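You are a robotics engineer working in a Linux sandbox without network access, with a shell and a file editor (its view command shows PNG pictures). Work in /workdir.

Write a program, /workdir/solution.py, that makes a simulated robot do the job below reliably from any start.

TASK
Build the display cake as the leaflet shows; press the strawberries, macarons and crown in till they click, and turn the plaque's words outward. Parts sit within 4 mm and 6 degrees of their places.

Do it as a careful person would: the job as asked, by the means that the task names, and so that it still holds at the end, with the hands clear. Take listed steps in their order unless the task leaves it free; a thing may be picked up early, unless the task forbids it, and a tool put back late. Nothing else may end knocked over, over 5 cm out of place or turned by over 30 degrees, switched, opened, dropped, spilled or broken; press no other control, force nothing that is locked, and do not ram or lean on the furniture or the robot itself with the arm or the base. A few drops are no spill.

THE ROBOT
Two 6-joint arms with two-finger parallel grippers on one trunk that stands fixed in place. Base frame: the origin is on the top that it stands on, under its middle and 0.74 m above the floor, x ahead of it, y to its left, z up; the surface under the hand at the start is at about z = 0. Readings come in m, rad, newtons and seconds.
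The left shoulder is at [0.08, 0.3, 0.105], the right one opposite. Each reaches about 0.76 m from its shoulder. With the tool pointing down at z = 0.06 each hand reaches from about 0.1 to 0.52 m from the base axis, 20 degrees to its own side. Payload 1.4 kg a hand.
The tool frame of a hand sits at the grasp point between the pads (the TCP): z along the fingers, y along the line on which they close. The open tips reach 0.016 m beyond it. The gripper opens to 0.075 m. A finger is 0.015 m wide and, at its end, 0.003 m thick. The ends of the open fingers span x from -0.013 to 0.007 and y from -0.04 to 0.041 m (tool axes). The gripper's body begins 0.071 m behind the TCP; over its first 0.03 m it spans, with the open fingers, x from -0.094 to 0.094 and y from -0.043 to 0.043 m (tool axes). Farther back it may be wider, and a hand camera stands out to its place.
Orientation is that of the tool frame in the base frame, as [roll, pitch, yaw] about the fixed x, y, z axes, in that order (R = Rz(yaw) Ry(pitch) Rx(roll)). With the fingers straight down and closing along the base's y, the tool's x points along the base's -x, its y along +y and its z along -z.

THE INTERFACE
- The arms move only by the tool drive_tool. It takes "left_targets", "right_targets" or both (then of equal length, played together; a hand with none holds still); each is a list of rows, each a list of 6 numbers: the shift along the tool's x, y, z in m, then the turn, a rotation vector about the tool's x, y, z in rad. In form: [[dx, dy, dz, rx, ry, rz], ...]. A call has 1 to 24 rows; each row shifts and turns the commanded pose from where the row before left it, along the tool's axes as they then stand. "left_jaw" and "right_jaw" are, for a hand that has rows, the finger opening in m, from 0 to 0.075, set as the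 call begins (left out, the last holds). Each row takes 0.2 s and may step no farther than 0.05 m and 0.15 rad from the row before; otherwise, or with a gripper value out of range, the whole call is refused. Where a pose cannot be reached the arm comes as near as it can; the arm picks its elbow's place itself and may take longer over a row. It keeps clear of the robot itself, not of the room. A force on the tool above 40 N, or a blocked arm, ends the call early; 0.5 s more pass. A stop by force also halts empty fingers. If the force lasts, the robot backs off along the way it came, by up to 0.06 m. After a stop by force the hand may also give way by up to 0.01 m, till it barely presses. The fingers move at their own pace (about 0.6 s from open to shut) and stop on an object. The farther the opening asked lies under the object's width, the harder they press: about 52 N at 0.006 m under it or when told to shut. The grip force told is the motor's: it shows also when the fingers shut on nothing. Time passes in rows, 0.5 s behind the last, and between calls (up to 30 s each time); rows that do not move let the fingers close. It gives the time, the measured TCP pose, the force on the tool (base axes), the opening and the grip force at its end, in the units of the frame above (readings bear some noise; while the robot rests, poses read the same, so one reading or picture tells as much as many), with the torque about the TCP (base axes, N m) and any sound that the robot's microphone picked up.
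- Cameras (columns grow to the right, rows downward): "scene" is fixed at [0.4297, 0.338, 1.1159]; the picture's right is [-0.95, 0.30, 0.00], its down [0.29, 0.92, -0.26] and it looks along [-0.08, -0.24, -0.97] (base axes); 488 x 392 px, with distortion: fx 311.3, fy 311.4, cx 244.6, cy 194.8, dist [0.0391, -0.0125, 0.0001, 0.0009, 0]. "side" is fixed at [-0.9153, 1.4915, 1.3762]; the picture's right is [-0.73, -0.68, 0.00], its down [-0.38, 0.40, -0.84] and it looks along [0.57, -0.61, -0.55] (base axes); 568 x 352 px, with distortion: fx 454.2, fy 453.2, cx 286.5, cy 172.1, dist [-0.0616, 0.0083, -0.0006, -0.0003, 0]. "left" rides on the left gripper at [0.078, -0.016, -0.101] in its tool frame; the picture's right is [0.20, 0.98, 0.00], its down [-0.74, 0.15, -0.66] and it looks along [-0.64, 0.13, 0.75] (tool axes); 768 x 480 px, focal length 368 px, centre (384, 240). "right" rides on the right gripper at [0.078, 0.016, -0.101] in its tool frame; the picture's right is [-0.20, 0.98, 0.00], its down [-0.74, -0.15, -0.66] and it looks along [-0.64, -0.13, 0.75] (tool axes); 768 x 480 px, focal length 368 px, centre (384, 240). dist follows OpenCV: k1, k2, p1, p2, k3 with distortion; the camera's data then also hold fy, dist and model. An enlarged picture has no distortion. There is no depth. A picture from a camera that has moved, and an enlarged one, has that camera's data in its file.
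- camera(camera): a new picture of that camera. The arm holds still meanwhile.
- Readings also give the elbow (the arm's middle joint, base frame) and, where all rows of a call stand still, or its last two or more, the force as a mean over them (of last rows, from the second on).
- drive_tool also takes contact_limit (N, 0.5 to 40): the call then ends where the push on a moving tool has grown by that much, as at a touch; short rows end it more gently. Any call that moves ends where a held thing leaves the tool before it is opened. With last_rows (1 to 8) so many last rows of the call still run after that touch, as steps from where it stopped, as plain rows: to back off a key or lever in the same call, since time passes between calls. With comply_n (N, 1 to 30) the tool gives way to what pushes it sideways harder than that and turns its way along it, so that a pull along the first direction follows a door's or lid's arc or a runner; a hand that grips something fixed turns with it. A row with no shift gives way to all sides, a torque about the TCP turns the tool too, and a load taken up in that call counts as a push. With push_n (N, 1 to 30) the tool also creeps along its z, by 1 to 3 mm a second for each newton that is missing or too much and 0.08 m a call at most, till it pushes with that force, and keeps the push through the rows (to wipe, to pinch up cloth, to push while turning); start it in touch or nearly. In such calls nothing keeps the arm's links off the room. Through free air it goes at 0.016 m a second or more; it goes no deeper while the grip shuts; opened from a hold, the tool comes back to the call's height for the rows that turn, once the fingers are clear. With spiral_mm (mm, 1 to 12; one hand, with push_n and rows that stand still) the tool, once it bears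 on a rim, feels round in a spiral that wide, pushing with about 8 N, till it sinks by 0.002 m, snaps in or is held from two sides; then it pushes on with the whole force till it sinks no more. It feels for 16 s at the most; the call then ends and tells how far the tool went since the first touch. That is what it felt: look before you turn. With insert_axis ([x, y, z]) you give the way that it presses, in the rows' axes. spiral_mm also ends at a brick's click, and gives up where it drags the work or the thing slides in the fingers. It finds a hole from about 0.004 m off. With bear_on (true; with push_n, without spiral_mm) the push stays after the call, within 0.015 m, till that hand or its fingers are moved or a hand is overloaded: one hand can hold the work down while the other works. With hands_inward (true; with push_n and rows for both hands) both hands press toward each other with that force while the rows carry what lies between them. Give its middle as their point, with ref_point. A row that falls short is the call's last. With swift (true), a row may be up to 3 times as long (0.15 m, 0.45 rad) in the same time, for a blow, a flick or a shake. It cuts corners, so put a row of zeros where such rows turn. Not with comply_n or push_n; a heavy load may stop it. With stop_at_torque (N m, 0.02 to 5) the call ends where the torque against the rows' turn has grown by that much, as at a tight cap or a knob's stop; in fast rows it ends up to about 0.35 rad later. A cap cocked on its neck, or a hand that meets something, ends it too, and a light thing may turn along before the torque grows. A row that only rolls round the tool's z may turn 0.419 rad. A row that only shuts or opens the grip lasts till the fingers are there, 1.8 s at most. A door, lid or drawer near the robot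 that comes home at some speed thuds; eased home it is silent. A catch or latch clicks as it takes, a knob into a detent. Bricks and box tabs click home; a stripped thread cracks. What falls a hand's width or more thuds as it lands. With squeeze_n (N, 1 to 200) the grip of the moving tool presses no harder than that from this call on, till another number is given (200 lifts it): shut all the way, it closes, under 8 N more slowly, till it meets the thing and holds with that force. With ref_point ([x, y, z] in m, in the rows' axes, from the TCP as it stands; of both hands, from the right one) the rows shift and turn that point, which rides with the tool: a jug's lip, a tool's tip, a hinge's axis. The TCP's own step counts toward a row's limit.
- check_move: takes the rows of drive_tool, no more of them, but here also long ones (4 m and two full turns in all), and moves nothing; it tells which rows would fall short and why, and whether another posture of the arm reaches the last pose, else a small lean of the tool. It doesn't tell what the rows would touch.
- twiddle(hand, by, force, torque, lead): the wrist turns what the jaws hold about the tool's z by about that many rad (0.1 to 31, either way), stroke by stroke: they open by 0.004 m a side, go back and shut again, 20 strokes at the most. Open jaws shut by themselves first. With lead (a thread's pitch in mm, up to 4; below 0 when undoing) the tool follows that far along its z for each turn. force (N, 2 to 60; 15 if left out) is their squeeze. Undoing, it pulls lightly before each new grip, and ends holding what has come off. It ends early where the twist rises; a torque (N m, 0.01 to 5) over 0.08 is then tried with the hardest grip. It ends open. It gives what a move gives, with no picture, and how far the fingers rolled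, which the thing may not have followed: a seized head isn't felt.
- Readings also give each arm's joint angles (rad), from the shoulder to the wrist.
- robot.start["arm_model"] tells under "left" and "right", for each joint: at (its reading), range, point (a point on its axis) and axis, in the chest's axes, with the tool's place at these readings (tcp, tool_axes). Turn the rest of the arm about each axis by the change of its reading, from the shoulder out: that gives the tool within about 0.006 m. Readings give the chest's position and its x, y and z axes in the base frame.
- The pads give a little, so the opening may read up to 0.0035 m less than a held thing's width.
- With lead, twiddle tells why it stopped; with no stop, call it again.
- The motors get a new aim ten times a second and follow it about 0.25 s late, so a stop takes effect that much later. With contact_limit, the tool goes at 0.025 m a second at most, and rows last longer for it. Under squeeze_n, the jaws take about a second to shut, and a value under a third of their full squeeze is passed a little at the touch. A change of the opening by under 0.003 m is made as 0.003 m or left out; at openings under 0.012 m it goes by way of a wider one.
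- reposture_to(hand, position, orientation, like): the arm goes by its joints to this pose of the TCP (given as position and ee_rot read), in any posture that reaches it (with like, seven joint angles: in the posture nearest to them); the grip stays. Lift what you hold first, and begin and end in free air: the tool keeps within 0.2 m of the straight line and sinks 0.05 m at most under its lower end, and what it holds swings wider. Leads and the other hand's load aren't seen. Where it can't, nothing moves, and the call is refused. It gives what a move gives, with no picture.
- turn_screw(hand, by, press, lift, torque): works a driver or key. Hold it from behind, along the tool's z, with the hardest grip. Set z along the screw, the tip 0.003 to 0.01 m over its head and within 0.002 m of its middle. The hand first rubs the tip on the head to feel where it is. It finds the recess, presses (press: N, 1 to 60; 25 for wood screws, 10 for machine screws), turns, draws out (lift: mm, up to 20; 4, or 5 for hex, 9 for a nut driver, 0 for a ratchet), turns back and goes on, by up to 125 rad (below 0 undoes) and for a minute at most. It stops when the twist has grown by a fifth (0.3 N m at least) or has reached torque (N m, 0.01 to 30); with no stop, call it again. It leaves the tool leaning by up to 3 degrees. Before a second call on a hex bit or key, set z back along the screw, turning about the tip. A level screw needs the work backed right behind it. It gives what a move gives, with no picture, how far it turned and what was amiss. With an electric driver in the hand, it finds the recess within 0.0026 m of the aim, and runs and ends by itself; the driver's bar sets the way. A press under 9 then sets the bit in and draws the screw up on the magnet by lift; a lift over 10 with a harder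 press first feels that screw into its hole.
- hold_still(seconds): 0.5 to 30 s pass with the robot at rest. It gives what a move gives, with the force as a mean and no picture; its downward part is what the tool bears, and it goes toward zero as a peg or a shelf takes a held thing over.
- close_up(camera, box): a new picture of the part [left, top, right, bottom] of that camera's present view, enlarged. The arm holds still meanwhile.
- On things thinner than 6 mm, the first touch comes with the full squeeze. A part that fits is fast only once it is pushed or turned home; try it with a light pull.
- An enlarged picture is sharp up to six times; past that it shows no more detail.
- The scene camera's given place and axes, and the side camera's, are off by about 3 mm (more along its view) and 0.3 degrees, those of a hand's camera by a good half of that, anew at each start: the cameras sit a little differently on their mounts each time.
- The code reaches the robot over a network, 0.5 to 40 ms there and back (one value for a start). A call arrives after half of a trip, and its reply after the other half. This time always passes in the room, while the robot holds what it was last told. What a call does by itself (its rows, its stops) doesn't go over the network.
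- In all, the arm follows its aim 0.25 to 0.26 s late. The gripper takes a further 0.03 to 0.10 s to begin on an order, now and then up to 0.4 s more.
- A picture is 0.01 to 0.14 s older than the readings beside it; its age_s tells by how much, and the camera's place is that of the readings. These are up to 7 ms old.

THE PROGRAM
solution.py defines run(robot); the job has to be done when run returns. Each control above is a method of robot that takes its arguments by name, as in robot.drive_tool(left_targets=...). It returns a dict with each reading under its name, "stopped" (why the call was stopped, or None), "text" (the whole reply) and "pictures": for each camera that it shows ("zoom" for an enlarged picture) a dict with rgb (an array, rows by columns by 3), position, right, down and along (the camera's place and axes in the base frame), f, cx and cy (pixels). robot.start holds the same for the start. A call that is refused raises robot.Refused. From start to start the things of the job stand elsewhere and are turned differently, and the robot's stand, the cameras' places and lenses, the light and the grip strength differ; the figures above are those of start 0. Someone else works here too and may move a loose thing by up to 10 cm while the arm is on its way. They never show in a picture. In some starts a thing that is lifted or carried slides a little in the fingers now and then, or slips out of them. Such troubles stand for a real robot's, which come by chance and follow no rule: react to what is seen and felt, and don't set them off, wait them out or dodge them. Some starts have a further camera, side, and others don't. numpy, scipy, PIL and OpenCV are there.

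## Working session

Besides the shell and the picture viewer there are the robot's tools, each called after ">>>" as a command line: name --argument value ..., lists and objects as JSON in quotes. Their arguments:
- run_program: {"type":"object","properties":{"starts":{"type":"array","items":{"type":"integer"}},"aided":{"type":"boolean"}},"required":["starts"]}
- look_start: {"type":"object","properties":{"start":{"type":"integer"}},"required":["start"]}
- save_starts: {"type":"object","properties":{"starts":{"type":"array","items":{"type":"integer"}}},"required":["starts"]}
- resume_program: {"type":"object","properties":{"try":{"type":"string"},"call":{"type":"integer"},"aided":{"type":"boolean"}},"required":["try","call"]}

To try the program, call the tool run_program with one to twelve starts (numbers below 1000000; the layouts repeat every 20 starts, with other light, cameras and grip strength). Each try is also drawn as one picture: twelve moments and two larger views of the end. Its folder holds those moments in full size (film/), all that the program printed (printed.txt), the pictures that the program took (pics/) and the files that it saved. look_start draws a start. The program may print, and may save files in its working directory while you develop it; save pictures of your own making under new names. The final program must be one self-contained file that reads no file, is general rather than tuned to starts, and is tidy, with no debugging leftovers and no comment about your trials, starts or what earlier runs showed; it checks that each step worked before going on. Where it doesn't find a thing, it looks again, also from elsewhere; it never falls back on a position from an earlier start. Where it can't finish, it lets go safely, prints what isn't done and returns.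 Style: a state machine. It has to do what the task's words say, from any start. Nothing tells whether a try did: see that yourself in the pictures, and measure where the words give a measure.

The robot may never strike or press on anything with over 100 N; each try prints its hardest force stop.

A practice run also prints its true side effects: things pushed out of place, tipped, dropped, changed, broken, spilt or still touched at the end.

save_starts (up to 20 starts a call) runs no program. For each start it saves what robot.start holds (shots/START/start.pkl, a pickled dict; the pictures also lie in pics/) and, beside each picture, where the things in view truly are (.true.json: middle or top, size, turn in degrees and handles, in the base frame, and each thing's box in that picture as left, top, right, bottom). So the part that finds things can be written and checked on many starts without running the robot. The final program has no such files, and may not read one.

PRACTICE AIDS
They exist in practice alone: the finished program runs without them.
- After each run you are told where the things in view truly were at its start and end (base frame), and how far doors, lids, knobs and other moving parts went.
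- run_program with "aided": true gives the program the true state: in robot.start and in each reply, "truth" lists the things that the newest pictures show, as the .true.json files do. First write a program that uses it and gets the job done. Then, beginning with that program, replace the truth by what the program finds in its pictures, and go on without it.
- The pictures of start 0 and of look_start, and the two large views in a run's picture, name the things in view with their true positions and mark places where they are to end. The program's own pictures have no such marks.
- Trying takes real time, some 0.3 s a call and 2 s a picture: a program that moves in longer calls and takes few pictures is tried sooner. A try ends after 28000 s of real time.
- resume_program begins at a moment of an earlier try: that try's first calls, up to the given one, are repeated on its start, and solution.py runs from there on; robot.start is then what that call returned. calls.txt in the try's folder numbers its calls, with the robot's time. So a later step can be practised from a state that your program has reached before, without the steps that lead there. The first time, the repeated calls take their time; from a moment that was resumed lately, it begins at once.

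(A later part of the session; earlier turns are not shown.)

```bash
cd /workdir && ls && cp solution_v10.py solution.py && wc -l src/*.py && cat src/d_world.py
```

```text
__pycache__
dev
pics
runs
shots
solution.py
solution_v10.py
src
src_v1
src_v10
src_v10_prewrap
src_v2
src_v3
src_v4
src_v5
src_v6
src_v7
src_v8
src_v9
start0
view
   227 src/a_geometry.py
   222 src/b_shapes.py
   515 src/c_vision.py
   278 src/d_world.py
   353 src/e_arms.py
   442 src/f_planning.py
   351 src/g_looking.py
   385 src/h_job.py
  2773 total


# ---------------------------------------------------------------- what is known of the table

class Solid:
    """An obstacle: a box with half sizes (x, y, z) or a drum with (radius, half height), round a pose."""

    def __init__(self, pose, half, owner=None):
        self.local, self.half, self.owner = inverse(pose), np.array(half, float), owner
        extent = np.abs(pose[:3, :3]) @ (self.half if len(half) == 3 else self.half[[0, 0, 1]])
        self.low, self.high = pose[:3, 3] - extent, pose[:3, 3] + extent

    def distance(self, points):
        p = apply(self.local, points)
        if len(self.half) == 2:
            p = np.c_[np.hypot(p[:, 0], p[:, 1]), p[:, 2]]
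        d = np.abs(p) - self.half
        return np.linalg.norm(np.maximum(d, 0), axis=1) + np.minimum(d.max(1), 0)


def slab(pose, x, y, z, owner=None):
    """A box obstacle from its extent, in millimetres, in a frame."""
    bounds = np.array([x, y, z]) / 1000
    return Solid(pose @ frame(p=bounds.mean(1)), np.ptp(bounds, axis=1) / 2, owner)


def post(pose, at, radius, low, high, owner=None):
    """An upright drum obstacle, in millimetres, in a frame."""
    return Solid(pose @ frame(p=np.array([at[0], at[1], (low + high) / 2]) / 1000), (radius / 1000, (high - low) / 2000), owner)


def rod(a, b, radius):
    a, b = np.array(a), np.array(b)
    return Solid(axis_frame((a + b) / 2, b - a), (radius, np.linalg.norm(b - a) / 2))


def robot_solids():
    base = np.eye(4)
    solids = [post(base, (0, 0), 58, 0, 50), post(base, (0, 0), 45, 50, 125), rod((0, 0, 0.09), (-0.19, 0, 0.6), 0.035)]
    for y in (300, -300):
        solids += [slab(base, (20, 100), (y - 105, y + 105), (0, 8)), post(base, (60, y), 45, 0, 60)]
    return solids


def station_solids(pose):
    solids = [slab(pose, (-600, 700), (-900, 900), (-300, 0))]
    solids += [slab(pose, (-166, 114), sorted((160 * s, 420 * s)), (0, BOARD_TOP)) for s in (1, -1)]
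    solids += [post(pose, at, radius, 0, top) for at, radius, top in BOSSES]
    x, y = PLAQUE_RACK
    return solids + [
        slab(pose, (x - 8, x + 8), (y - 22, y + 22), (0, RACK_TOP)),
        slab(pose @ frame(rot(1, np.radians(29.5)), [0.133, 0, 0]), (0, 200), (95, 525), (-20, 315)),  # leaflet
        slab(pose, (132, 335), (-186, 85), (0, 88)), slab(pose, (118, 335), (-172, 71), (0, 88)),  # carton
        post(pose, (132, -172), 14, 0, 88), post(pose, (132, 71), 14, 0, 88), slab(pose, (145, 320), (-130, 55), (0, 125)),
        slab(pose, (210, 320), (-450, -205), (0, 45)), slab(pose, (168, 210), (-445, -345), (0, 28), "cloth"),
        slab(pose, (178, 210), (-345, -305), (0, 8), "cloth"),
        slab(pose, (-900, 400), (-1200, -538), (0, 118)), slab(pose, (-250, 400), (-1200, -585), (0, 190)),  # counter
        slab(pose, (60, 400), (-1200, -575), (0, 420)), slab(pose, (335, 700), (-1200, -350), (0, 1000))]  # wall


def cake_solids(pose):
    solids = [slab(pose, (-160, 110), (-120, 120), (0, 8)), post(pose, (0, 0), 100, 0, CAKE_TOP, "cake"),
              slab(pose, (HOLDER_X - 8, HOLDER_X + 8), (-33, 33), (0, HOLDER_TOP), "cake")]
    solids += [post(pose, at, 13, 0, ROSETTE_TOP, "cake") for at in np.vstack([CHOCOLATE_ROSETTES, CREAM_ROSETTES])]
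    return solids + [post(pose, at, 10.5, 0, SOCKET_TOP, "cake") for at in GOLD_SOCKETS]


def clearance(centres, radii, solids, enough=0.03):
    """For sets of spheres (..., n, 3): the least gap of each set to the solids, counted up to enough."""
    points = centres.reshape(-1, 3)
    r = np.broadcast_to(radii, centres.shape[:-1]).ravel()
    gaps = np.full(len(points), enough)
    low, high = (points - (r + enough)[:, None]).T.copy(), (points + (r + enough)[:, None]).T.copy()
    if len(points):
        least, most = low.min(1), high.max(1)
        for solid in solids:
            if np.all(solid.low < most) and np.all(solid.high > least):
                near = np.nonzero((low[2] < solid.high[2]) & (low[1] < solid.high[1]) & (high[1] > solid.low[1])
                                  & (low[0] < solid.high[0]) & (high[0] > solid.low[0]))[0]
                if len(near):
                    gaps[near] = np.minimum(gaps[near], solid.distance(points[near]) - r[near])
    return gaps.reshape(centres.shape[:-1]).min(-1)


def part_solids(kind, pose, owner=None):
    if kind is PLAQUE:
        return [slab(pose, (-3, 3), (-28, 28), (0, 40), owner)]
    solids = [post(pose, (0, 0), *(1000 * d), owner) for d in kind.drums]
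    if kind is TIER:
        solids += [post(pose, at, 9, TIER_TOP, PINK_TOP, owner) for at in PINK_ROSETTES]
    return solids


class Part:
    """A part on the table, in a hand (holder) or in its seat on the cake (seat)."""

    def __init__(self, kind, pose):
        self.kind, self.pose, self.seat, self.holder = kind, pose, None, None
        self.failures, self.words_known = 0, kind is not PLAQUE

    @property
    def middle(self):
        return apply(self.pose, self.kind.shape.centre)

    @property
    def loose(self):
        return self.seat is None and self.holder is None


class Seat:
    """A place on the cake, the part that is in it, and whether that has clicked home.

    looks: how many more tries are due to see the part in it; none once it has been seen.
    """

    def __init__(self, kind, x, y, z):
        self.kind, self.local = kind, frame(p=np.array([x, y, z]) / 1000)
        self.part, self.clicked, self.looks, self.tried, self.given_up = None, False, 0, False, False

    @property
    def done(self):
        return self.part is not None and (self.clicked or not (self.kind.clicks or self.looks))


class World:
    """The station, the cake with its seats, and the parts, in the base frame."""

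    def __init__(self):
        self.station, self.cake, self.parts = None, None, []
        self.seats = [Seat(*entry) for entry in SEATS]

    def move_cake(self, pose):
        """The cake stands level on the table, under this pose; what is seated goes with it."""
        self.cake = frame(rot(2, yaw_of(pose)), pose[:3, 3] * [1, 1, 0])
        for part in self.parts:
            if part.seat is not None:
                part.pose = self.cake @ part.seat.local

    def fill(self, seat, part):
        seat.part, seat.looks, part.seat, part.pose = part, 3, seat, self.cake @ seat.local

    def unseat(self, part):
        """A part counts as loose again, where it is."""
        part.seat.part, part.seat.clicked = None, False
        part.seat, part.words_known = None, part.kind is not PLAQUE

    def forget(self, part):
        """A part isn't where it was thought to be, nor is what it carried."""
        for other in [other for other in self.parts if part.kind is TIER and other.seat and other.kind in (CROWN, CANDLE)]:
            self.forget(other)
        if part.seat is not None:
            self.unseat(part)
        self.parts.remove(part)

    def ground(self):
        return [(STATION, self.station)]

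    def bodies(self, without=None):
        parts = [(part.kind.shape, part.pose) for part in self.parts if part is not without and not part.holder]
        return [(CAKE, self.cake), (RACKS, self.station)] + parts

    def solids(self, without=()):
        solids = robot_solids() + station_solids(self.station) + cake_solids(self.cake)
        solids += [solid for part in self.parts if not part.holder for solid in part_solids(part.kind, part.pose, part)]
        return [solid for solid in solids if not any(solid.owner is w or solid.owner == w for w in without)]

    def levels(self, points):
        """The height of the flat top under each point; NaN off the table and where the fixed things stand."""
        x, y = (1000 * apply(inverse(self.station), points)[..., k] for k in (0, 1))
        u, v = (1000 * apply(inverse(self.cake), points)[..., k] for k in (0, 1))
        level = np.where((np.abs(x + 26) < 140) & (np.abs(np.abs(y) - 290) < 130), BOARD_TOP, 0.0)
        level = np.where((np.abs(u + 25) < 135) & (np.abs(v) < 120), 8.0, level)
        level = np.where(np.hypot(u, v) < 100, CAKE_TOP, level)
        if any(part.kind is TIER and part.seat for part in self.parts):
            level = np.where(np.hypot(u, v) < 50, TIER_FOOT + TIER_TOP, level)
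        outside = (np.abs(y) > 525) | (points[..., 0] < 0.0) | (x > np.where(y > -190, 135, 330))
        return np.where(outside, np.nan, level) / 1000

    def rack_poses(self, kind):
        places = {CANDLE: CANDLE_BOSSES, PLAQUE: [PLAQUE_RACK]}.get(kind, [])
        return [self.station @ frame(p=np.array([x, y, BOARD_TOP]) / 1000) for x, y in places]

    def askew_poses(self, kind):
        """The poses of a plaque that stands in its holder with one corner on the rim."""
        seat = self.cake @ self.seats[-1].local
        return [seat @ frame(rot(0, 0.165 * side), [0, 0.003 * side, 0.0046]) for side in (1, -1) if kind is PLAQUE]

    def find_in_racks(self, views):
        """Add the thin parts, which show little from above, wherever no view speaks against one in its rack."""
        for part in [Part(kind, pose) for kind in KINDS for pose in self.rack_poses(kind)]:
            if not any(self.contradicts(view, part, 0.6) for view in views):
                self.parts.append(part)

    def find_parts(self, view, kind):
        """Look through a view for parts of a kind that aren't known yet, in the seats tried and loose, and add them."""
        for seat in self.seats:
            if seat.kind is kind and seat.tried and seat.part is None and self.missing(kind):
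                if self.in_seat(view, seat):
                    self.parts.append(Part(kind, None))
                    self.fill(seat, self.parts[-1])
        if self.missing(kind):
            votes = Evidence(view, self.ground(), self.bodies()).of(kind.colour).copy()
            for _ in range(8):
                sighting = self.next_sighting(view, kind, votes) if self.missing(kind) else None
                if sighting is None:
                    break
                if sighting.distinct:
                    self.parts.append(Part(kind, sighting.pose))

    def in_seat(self, view, seat):
        """Whether a view shows a part upright in a seat."""
        kind, pose = seat.kind, self.cake @ seat.local
        poses = [pose] + self.askew_poses(kind) + upturned(kind, pose)
        sighting = recognise(view, kind, poses, self.ground(), self.bodies(seat.part), (0.002,) * 3 + (0.04,) * 3, False, pose)
        off = difference(sighting.pose, pose) if sighting else np.ones(6)
        return np.linalg.norm(off[:3]) < 0.005 and np.linalg.norm(off[3:5]) < 0.1

    def contradicts(self, view, part, strength=0.3):
        """Whether a view shows that a part isn't where it is thought to be."""
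        kind, bodies = part.kind, self.bodies(part)
        if view.depth(part.middle) < 0.05 or view.hidden(around(part.middle, kind.shape.radius / 2), bodies).mean() > 0.4:
            return False
        window = view.window(part.middle, 1.25 * kind.shape.radius + 0.004, 90)
        votes, area = Evidence(window, self.ground(), bodies).colours(kind, part.pose, 3)
        return votes.max() < -strength * area

    def missing(self, kind):
        return kind.count - sum(part.kind is kind for part in self.parts)

    def resting_near(self, view, kind, pixel):
        """The coarse poses at rest of a part whose middle shows at a pixel."""
        poses = resting_poses(kind, np.zeros(3), 0.0, kind.rests)
        centres = np.array([apply(pose, kind.shape.centre) for pose in poses])
        found = [pose for pose in self.rack_poses(kind) + self.askew_poses(kind)
                 if np.linalg.norm(np.cross(view.rays(pixel), apply(pose, kind.shape.centre) - view.eye)) < 0.02]
        for level in np.array([0, BOARD_TOP, CAKE_TOP, TIER_FOOT + TIER_TOP]) / 1000:
            places = np.array([view.on_level(pixel, level + centre[2]) for centre in centres])
            fits = np.abs(self.levels(places[:, None] + ring(0.008, 6)) - level) < 0.003
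            found += [shifted(pose, place - centre) for pose, place, centre, ok in zip(poses, places, centres, fits.any(1)) if ok]
        return found

    def grounded(self, view, kind, pose):
        """A part's pose, drawn along the line of sight out of a top that it would be sunk into."""
        points, ray = apply(pose, kind.shape.points), view.eye - pose[:3, 3]
        sunk = np.percentile(np.nan_to_num(self.levels(points)) - points[:, 2], 97)
        return shifted(pose, ray * sunk / ray[2]) if 0.004 < sunk < 0.012 else pose

    def next_sighting(self, view, kind, votes):
        """Examine the largest patch of the kind's colour in the votes, and strike it out of them."""
        rows, columns = np.nonzero(votes > 0.3)
        places = view.on_level(np.c_[columns, rows], 0.025)
        keep = np.isfinite(self.levels(places)) | (np.linalg.norm(places - self.cake[:3, 3], axis=1) < 0.14)
        if kind is CANDLE:
            keep &= apply(inverse(self.station), places)[:, 0] < 0.14
        rows, columns = rows[keep], columns[keep]
        if not len(rows):
            return None
        scale = view.f / np.median(view.depth(places[keep]))
        mask = np.zeros(votes.shape, np.float32)
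        mask[rows, columns] = 1
        density = cv2.GaussianBlur(mask, (0, 0), 0.45 * kind.shape.radius * scale)
        pixel = np.array(np.unravel_index(density.argmax(), density.shape)[::-1])
        near = np.hypot(columns - pixel[0], rows - pixel[1]) < 0.8 * kind.shape.radius * scale
        if near.sum() < 15e-6 * scale ** 2:
            return None
        votes[rows[near], columns[near]] = 0
        poses = self.resting_near(view, kind, pixel)
        spread = resting(kind in (TIER, PLAQUE), 0.33 * kind.shape.radius)
        sighting = recognise(view, kind, poses, self.ground(), self.bodies(), spread) if poses else Sighting()
        if sighting.distinct:
            sighting.pose = self.grounded(view, kind, sighting.pose)
            votes[cv2.dilate(np.uint8(view.paint([(kind.shape, sighting.pose)]) != UNKNOWN), np.ones((5, 5))) > 0] = 0
        return sighting


def resting(square, shift=0.007):
    """How far a part that rests on the table, square on its foot or not, may lie from a coarse guess."""
    return (shift, shift) + ((0.0005, 0.005, 0.005, 0.2) if square else (0.002, 0.15, 0.15, 0.2))
```

```bash
cd /workdir && cat src/h_job.py
```

```text
# ---------------------------------------------------------------- the job

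State = enum.Enum("State", "SURVEY CALIBRATE CHOOSE SEARCH READ PICK INSPECT HAND_OVER PLACE CHECK PRESS SET_DOWN "
                           "RECOVER REVIEW FINISH DONE")
PLANNED = (State.PICK, State.HAND_OVER, State.PLACE, State.PRESS, State.SET_DOWN)

PRESS_FORCES = (8, 13, 18, 23, 28, 32)
PROBES = np.vstack([np.zeros((2, 3)), ring(0.0025, 4, 0.4), ring(0.0045, 6)])
SLOT_PROBES = np.outer([0, 0, 2.5, -2.5, 4.5, -4.5], [0.001, 0, 0])
EMPTY_WIDTH = 0.0015
MOST_TROUBLES, MOST_ATTEMPTS = 40, 10
FAILED_RECKONING = (ArithmeticError, IndexError, ValueError, cv2.error)  # a fit or a plan that had too little to go on


class Job:
    """The state machine. Each state is a method that returns the next state; a Trouble leads to RECOVER."""

    def __init__(self, robot):
        self.body, self.world = Body(robot), World()
        self.eyes, self.planner = Eyes(self.body, self.world), Planner(self.body, self.world)
        self.arms = list(self.body.arms.values())
        self.arm, self.plan, self.seat, self.prospects, self.step = None, None, None, None, None
        self.troubles, self.searches, self.handovers, self.presses = 0, 0, 0, 0

    def run(self):
        state = State.SURVEY
        while state is not State.DONE:
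            try:
                state = getattr(self, state.name.lower())()
            except (Trouble, self.body.robot.Refused, *FAILED_RECKONING) as trouble:
                print(f"{state.name.lower()}: {trouble}")
                state = self.after_trouble(state, trouble)
        self.report()

    def after_trouble(self, state, trouble):
        """Note the plan that went wrong, and recover; after too many troubles, try a few times to wind up."""
        if state in PLANNED and self.plan:
            self.plan.arm.setbacks.append((self.plan.arm.joints(self.plan.tool), isinstance(trouble, Barred)))
        self.troubles = max(self.troubles, MOST_TROUBLES if state is State.FINISH else 0) + 1
        if self.troubles < MOST_TROUBLES:
            return State.RECOVER
        return State.FINISH if self.troubles < MOST_TROUBLES + 4 else State.DONE

    # ---- helpers

    def open_seats(self):
        """The unfinished seats of the leaflet's present step."""
        seats = [seat for seat in self.world.seats if not seat.done and not seat.given_up]
        return [seat for seat in seats if seat.kind is seats[0].kind]

    def empty_seats(self, kind):
        return [seat for seat in self.world.seats if seat.kind is kind and seat.part is None and not seat.given_up]

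    def give_up(self, seats):
        """Leave seats unfinished, and with them those that rest on them."""
        above = {PILLAR: (TIER, CROWN, CANDLE), TIER: (CROWN, CANDLE)}.get(seats[0].kind, ())
        for seat in self.world.seats:
            seat.given_up = seat.given_up or seat in seats or seat.kind in above

    def go(self, arm, q, jaw=None):
        """Move an arm through free air to a joint vector."""
        other = self.body.other(arm)
        space = Space(arm, self.world.solids(), max(arm.width, jaw or 0), arm.load(), other)
        route = space.route(arm.q, q) or space.route(arm.q, q, 0.008)
        if route is None or Space(arm, self.world.solids(["cloth"]), jaw or arm.width, arm.load(), other).gaps(q) < -0.004:
            raise Trouble(f"no free way for the {arm.hand} arm")
        self.body.travel(arm, route, jaw)

    def hover(self, arm, tool, jaw=None, lift=UP * HOVER):
        self.eyes.make_way(arm)
        self.go(arm, arm.joints(shifted(tool, lift)), jaw)

    def take(self, arm, part, plan):
        """Shut the jaws on a part, and check by their opening that they have it."""
        hold = gripped(part.kind, inverse(arm.tool) @ part.pose)
        self.body.grip(arm, 0.0)
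        if not max(plan.width - 0.0075, EMPTY_WIDTH) < arm.width < plan.width + 0.004:
            self.body.grip(arm, plan.width + plan.slack)
            raise Trouble(f"the {arm.hand} fingers missed the {part.kind.name}")
        arm.part, arm.hold, part.holder, self.arm = part, hold, arm, arm

    def release(self, arm):
        """Open the jaws and draw the hand back."""
        self.body.grip(arm, arm.width + 0.002 + JAW_SLACK)
        if arm.part.holder is arm:
            arm.part.holder = None
        arm.part = None
        self.body.withdraw(arm)

    def look_at_hold(self, arm):
        if arm.width < EMPTY_WIDTH:
            raise Trouble(f"the {arm.part.kind.name} has left the fingers")
        sighting = self.eyes.part_in_hand(arm, arm)
        if sighting:
            arm.hold = sighting.pose

    def line_up(self, arm, seat, tool):
        """Look at the seat and at the held part. Returns the tool's pose, near a given one, that seats the part."""
        target = self.eyes.seat_from_hand(arm, seat)
        self.look_at_hold(arm)
        before, tool = tool, nearest_tool(seat.kind, target, arm.hold, tool)
        if np.linalg.norm(difference(tool, before)[3:]) > 0.3:
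            raise Trouble(f"the {seat.kind.name} has turned in the fingers")
        arm.retreat = shifted(tool, UP * HOVER)
        return tool

    def lower(self, arm, tool, kind):
        """Lower a held part gently towards a tool pose. Returns whether it went into the hole."""
        body, clicks, foot = self.body, self.body.clicks, apply(arm.hold, kind.low * UP)
        over, *way = self.planner.slotting(arm, tool) if kind is PLAQUE else [shifted(tool, UP * (kind.entry + 0.004))]
        body.line(arm, over, 0.006)
        body.settle(arm, over, 0.0006, 4, foot, (1, 1, 0.2))
        body.touch(arm)
        for goal in way or [shifted(arm.tool, apply(tool, foot) - apply(arm.tool, foot) - 0.002 * UP)]:
            body.line(arm, goal, 0.005)
        depth = tool[2, 3] + kind.entry - body.bear_down(arm, arm.hold[:3, 3], (4.0 if kind.clicks or kind is TIER else 2.0,))
        return depth > (0.0058 if kind is PLAQUE else 0.0045) or (kind.clicks and body.clicks > clicks)

    def look_further(self, kind, stage):
        """Look for a part: from above, from the side, then from close by."""
        if stage % 3 == 0:
            self.eyes.survey(behind=True)
        elif stage % 3 == 1 and "side" in self.eyes.poses:
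            self.eyes.survey("side")
        elif stage % 3 == 2 and self.world.missing(kind):
            self.eyes.sweep(kind)

    # ---- states

    def survey(self):
        """Find the station, the cake and the parts from above."""
        self.eyes.first_survey()
        return State.CALIBRATE

    def calibrate(self):
        """Learn each arm's errors, then account for every part, so that none stands unseen in the arms' way."""
        arm = next((arm for arm in self.arms if not arm.calibrated), None)
        if arm:
            self.eyes.make_way(arm)
            self.eyes.calibrate(arm)
            if not arm.calibrated:
                raise Trouble("the cake was moved")
            return State.CALIBRATE
        for kind, stage in itertools.product(KINDS, range(3)):
            if self.world.missing(kind) and self.step is None:
                self.look_further(kind, stage)
        return State.CHOOSE

    def choose(self):
        """Decide what the leaflet's present step needs next."""
        seats = self.open_seats()
        step, self.step = self.step, seats[0].kind if seats else State.FINISH
        if step not in (None, self.step):
            return State.REVIEW
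        if not seats:
            return State.FINISH
        self.seat, self.arm = next((seat for seat in seats if seat.part), None), None
        if self.seat:
            return State.CHECK if self.seat.looks else State.PRESS
        parts = [part for part in self.world.parts if part.kind is self.step and part.loose and part.failures < MOST_ATTEMPTS]
        if parts and not parts[0].words_known:
            self.plan = Plan(part=parts[0])
            return State.READ
        self.prospects = self.planner.prospects(self.step, seats)
        for tight in (False, True):
            self.plan = best_of(self.planner.pick(part, arm, self.prospects, tight) for part in parts for arm in self.arms)
            if self.plan.merit > -REGRIP_COST:
                break
        return State.PICK if self.plan else State.SEARCH

    def search(self):
        """Look again for a part that is missing or can't be reached."""
        self.searches += 1
        if self.searches > 6:
            self.give_up(self.open_seats())
            self.searches = 0
        else:
            self.look_further(self.step, self.searches - 1)
        return State.CHOOSE

    def read(self):
        """Find out on which face of the plaque its words are, and which way up."""
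        part = self.plan.part
        part.failures += 1
        if not self.eyes.read_words(part):
            self.world.forget(part)
        return State.CHOOSE

    def pick(self):
        """Hover over the part, correct the plan by the hand's camera, then pinch the part and lift it."""
        plan, body = self.plan, self.body
        arm, part = plan.arm, plan.part
        part.failures += 1
        for _ in range(3):
            self.hover(arm, plan.tool, plan.width + plan.slack, plan.rise * HOVER)
            if not self.eyes.part_from_hand(arm, part):
                self.world.forget(part)
                raise Trouble(f"the {part.kind.name} isn't where it was")
            plan = self.plan = self.planner.pick(part, arm, self.prospects, plan.tight, turn_cost=4.0)
            if not plan:
                return State.CHOOSE
            away = difference(shifted(plan.tool, plan.rise * HOVER), arm.tool)
            if np.linalg.norm(away[:3]) < 0.015 and np.linalg.norm(away[3:]) < 0.3:
                break
        else:
            self.hover(arm, plan.tool, None, plan.rise * HOVER)
        arm.retreat = shifted(plan.tool, plan.rise * HOVER)
        body.line(arm, shifted(plan.tool, plan.rise * 0.035), jaw=plan.width + plan.slack)
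        body.line(arm, plan.tool)
        body.settle(arm, plan.tool)
        self.take(arm, part, plan)
        body.withdraw(arm)
        self.handovers = 0
        return State.INSPECT

    def inspect(self):
        """See how the part lies in the fingers, and decide how to go on with it."""
        arm, part = self.arm, self.arm.part
        self.look_at_hold(arm)
        seats = self.empty_seats(part.kind)
        if not seats or part.failures >= MOST_ATTEMPTS:
            return State.SET_DOWN
        self.plan = self.planner.place(arm, seats)
        if self.plan.merit < -HANDOVER_COST - 4 and self.handovers < 3 and part.kind is not TIER:
            handover = self.planner.handover(arm, seats)
            if handover.merit - HANDOVER_COST + 2 > max(self.plan.merit, -REGRIP_COST - 3 * part.failures):
                self.plan = handover
                return State.HAND_OVER
        if self.plan.merit < -REGRIP_COST and part.failures > 3:
            self.plan = self.planner.place(arm, seats, -0.001)
        elif self.plan.merit < -REGRIP_COST:
            return State.SET_DOWN
        if not self.plan:
            return State.SET_DOWN
        self.seat = self.plan.seat
        return State.PLACE

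    def hand_over(self):
        """Pass the part to the other hand, which finds it with its own camera."""
        plan, body, giver = self.plan, self.body, self.arm
        taker, part, back = plan.arm, giver.part, frame(p=-STANDOFF * UP)
        self.handovers += 1
        self.eyes.make_way(giver)
        self.go(giver, plan.stand)
        self.go(taker, taker.joints(plan.tool @ back), plan.width + JAW_SLACK + 0.012)
        sighting = self.eyes.part_in_hand(taker, giver)
        if not sighting and sighting.share < 0.6:
            raise Trouble(f"the {taker.hand} camera doesn't find the {part.kind.name} in the other hand")
        part.pose = taker.tool @ sighting.pose
        if plan.hold[:3, 2] @ sighting.pose[:3, 2] < 0 and part.kind.reversible:
            part.pose = flipped(part.kind, part.pose)
        tool = nearest_tool(part.kind, part.pose, plan.hold, plan.tool)
        taker.retreat = tool @ back
        body.line(taker, tool @ frame(p=-0.035 * UP), jaw=plan.width + JAW_SLACK)
        body.line(taker, tool)
        body.settle(taker, tool)
        self.take(taker, part, plan)
        taker.retreat, giver.retreat, giver.touching = None, giver.tool_at(giver.aim) @ back, True
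        self.release(giver)
        return State.INSPECT

    def place(self):
        """Carry the part to its seat, line it up by eye, feel that it goes in, and press it home if it should click."""
        arm, seat, body, tool = self.arm, self.seat, self.body, self.plan.tool
        part, kind, clicks = arm.part, seat.kind, body.clicks
        part.failures += 1
        arm.hold = self.plan.hold
        self.hover(arm, tool)
        tool = self.line_up(arm, seat, tool)
        for probe in SLOT_PROBES if kind is PLAQUE else PROBES:
            body.line(arm, shifted(tool, UP * (kind.entry + 0.014)))
            arm.touching = False
            tool, seat.tried = self.line_up(arm, seat, tool), True
            if self.lower(arm, shifted(tool, self.world.cake[:3, :3] @ probe), kind):
                break
        else:
            raise Trouble(f"the {kind.name} doesn't go into its seat")
        if kind.clicks and body.clicks == clicks:
            body.bear_down(arm, arm.hold[:3, 3], PRESS_FORCES)
        self.world.fill(seat, part)
        seat.clicked, self.presses, self.searches = body.clicks > clicks, 0, 0
        body.line(arm, arm.tool)
        self.release(arm)
        return State.CHOOSE if kind.clicks and seat.clicked else State.CHECK

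    def check(self):
        """See that a part stands upright in its seat."""
        seat = self.seat
        seat.looks = max(seat.looks - 1, 0)
        if not self.eyes.part_in_seat(self.arm, seat):
            self.world.unseat(seat.part)
            raise Trouble(f"the {seat.kind.name} isn't in its seat")
        seat.looks = 0
        return State.CHOOSE

    def press(self):
        """Press a part that hasn't clicked yet with the shut fingertips."""
        seat, body, clicks = self.seat, self.body, self.body.clicks
        self.presses += 1
        plan = self.plan = best_of(self.planner.press(arm, seat) for arm in self.arms)
        if not plan or self.presses > 3:
            self.give_up([seat])
            return State.CHOOSE
        arm = self.arm = plan.arm
        self.hover(arm, plan.tool, 0.03, UP * 0.025)
        tool = shifted(plan.tool, (self.eyes.seat_from_hand(arm, seat) - seat.part.pose)[:3, 3])
        arm.retreat = shifted(tool, UP * 0.025)
        body.grip(arm, 0.0)
        body.settle(arm, shifted(tool, UP * 0.012), 0.0007, 4)
        body.touch(arm)
        body.line(arm, tool, 0.005)
        body.bear_down(arm, plan.point, PRESS_FORCES)
        seat.clicked = body.clicks > clicks
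        body.withdraw(arm)
        body.grip(arm, FULL_OPENING)
        return State.CHOOSE if seat.clicked else State.CHECK

    def set_down(self):
        arm, body = self.arm, self.body
        plan = self.plan = self.planner.set_down(arm, self.prospects)
        if not plan:
            raise Trouble(f"no place to set the {arm.part.kind.name} down")
        self.hover(arm, plan.tool)
        arm.retreat = shifted(plan.tool, UP * HOVER)
        body.settle(arm, shifted(plan.tool, UP * 0.006), tries=3)
        body.touch(arm)
        body.line(arm, shifted(plan.tool, -UP * 0.002))
        arm.part.pose = plan.pose
        self.release(arm)
        return State.CHOOSE

    def recover(self):
        """Get the hands into free air, find out what they still hold, and look at the table again."""
        if not self.world.parts:
            return State.SURVEY
        self.clear_hands()
        self.arm = next((arm for arm in self.arms if arm.part), None)
        if not self.arm and self.step:
            return State.REVIEW
        self.eyes.survey()
        return State.INSPECT if self.arm else State.CALIBRATE

    def clear_hands(self):
        for arm in self.arms:
            if arm.part and arm.part.seat:
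                self.release(arm)
            elif arm.part:
                self.body.grip(arm, 0.0)
                if arm.width < EMPTY_WIDTH:
                    self.world.forget(arm.part)
                    arm.part = None
                    self.body.grip(arm, 0.02)
            self.body.withdraw(arm)

    def review(self):
        """After each of the leaflet's steps, see that what stands loose in its seat is still there."""
        view = self.eyes.survey()
        for seat in self.world.seats:
            if seat.part and not seat.clicked and self.world.contradicts(view, seat.part):
                self.seat, self.arm = seat, None
                self.check()
        return State.CHOOSE

    def finish(self):
        """Lay down whatever is still held, and take both arms aside."""
        self.clear_hands()
        for arm in self.arms:
            if arm.part:
                self.arm = arm
                self.set_down()
        if self.world.parts:
            for arm in self.arms:
                self.eyes.make_way(arm)
        return State.DONE

    def report(self):
        undone = [seat.kind.name + (" (not clicked home)" if seat.part and seat.kind.clicks else "")
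                  for seat in self.world.seats if not seat.done]
        print("Not done: " + ", ".join(undone) if undone else "The cake is built.")


def run(robot):
    Job(robot).run()
```

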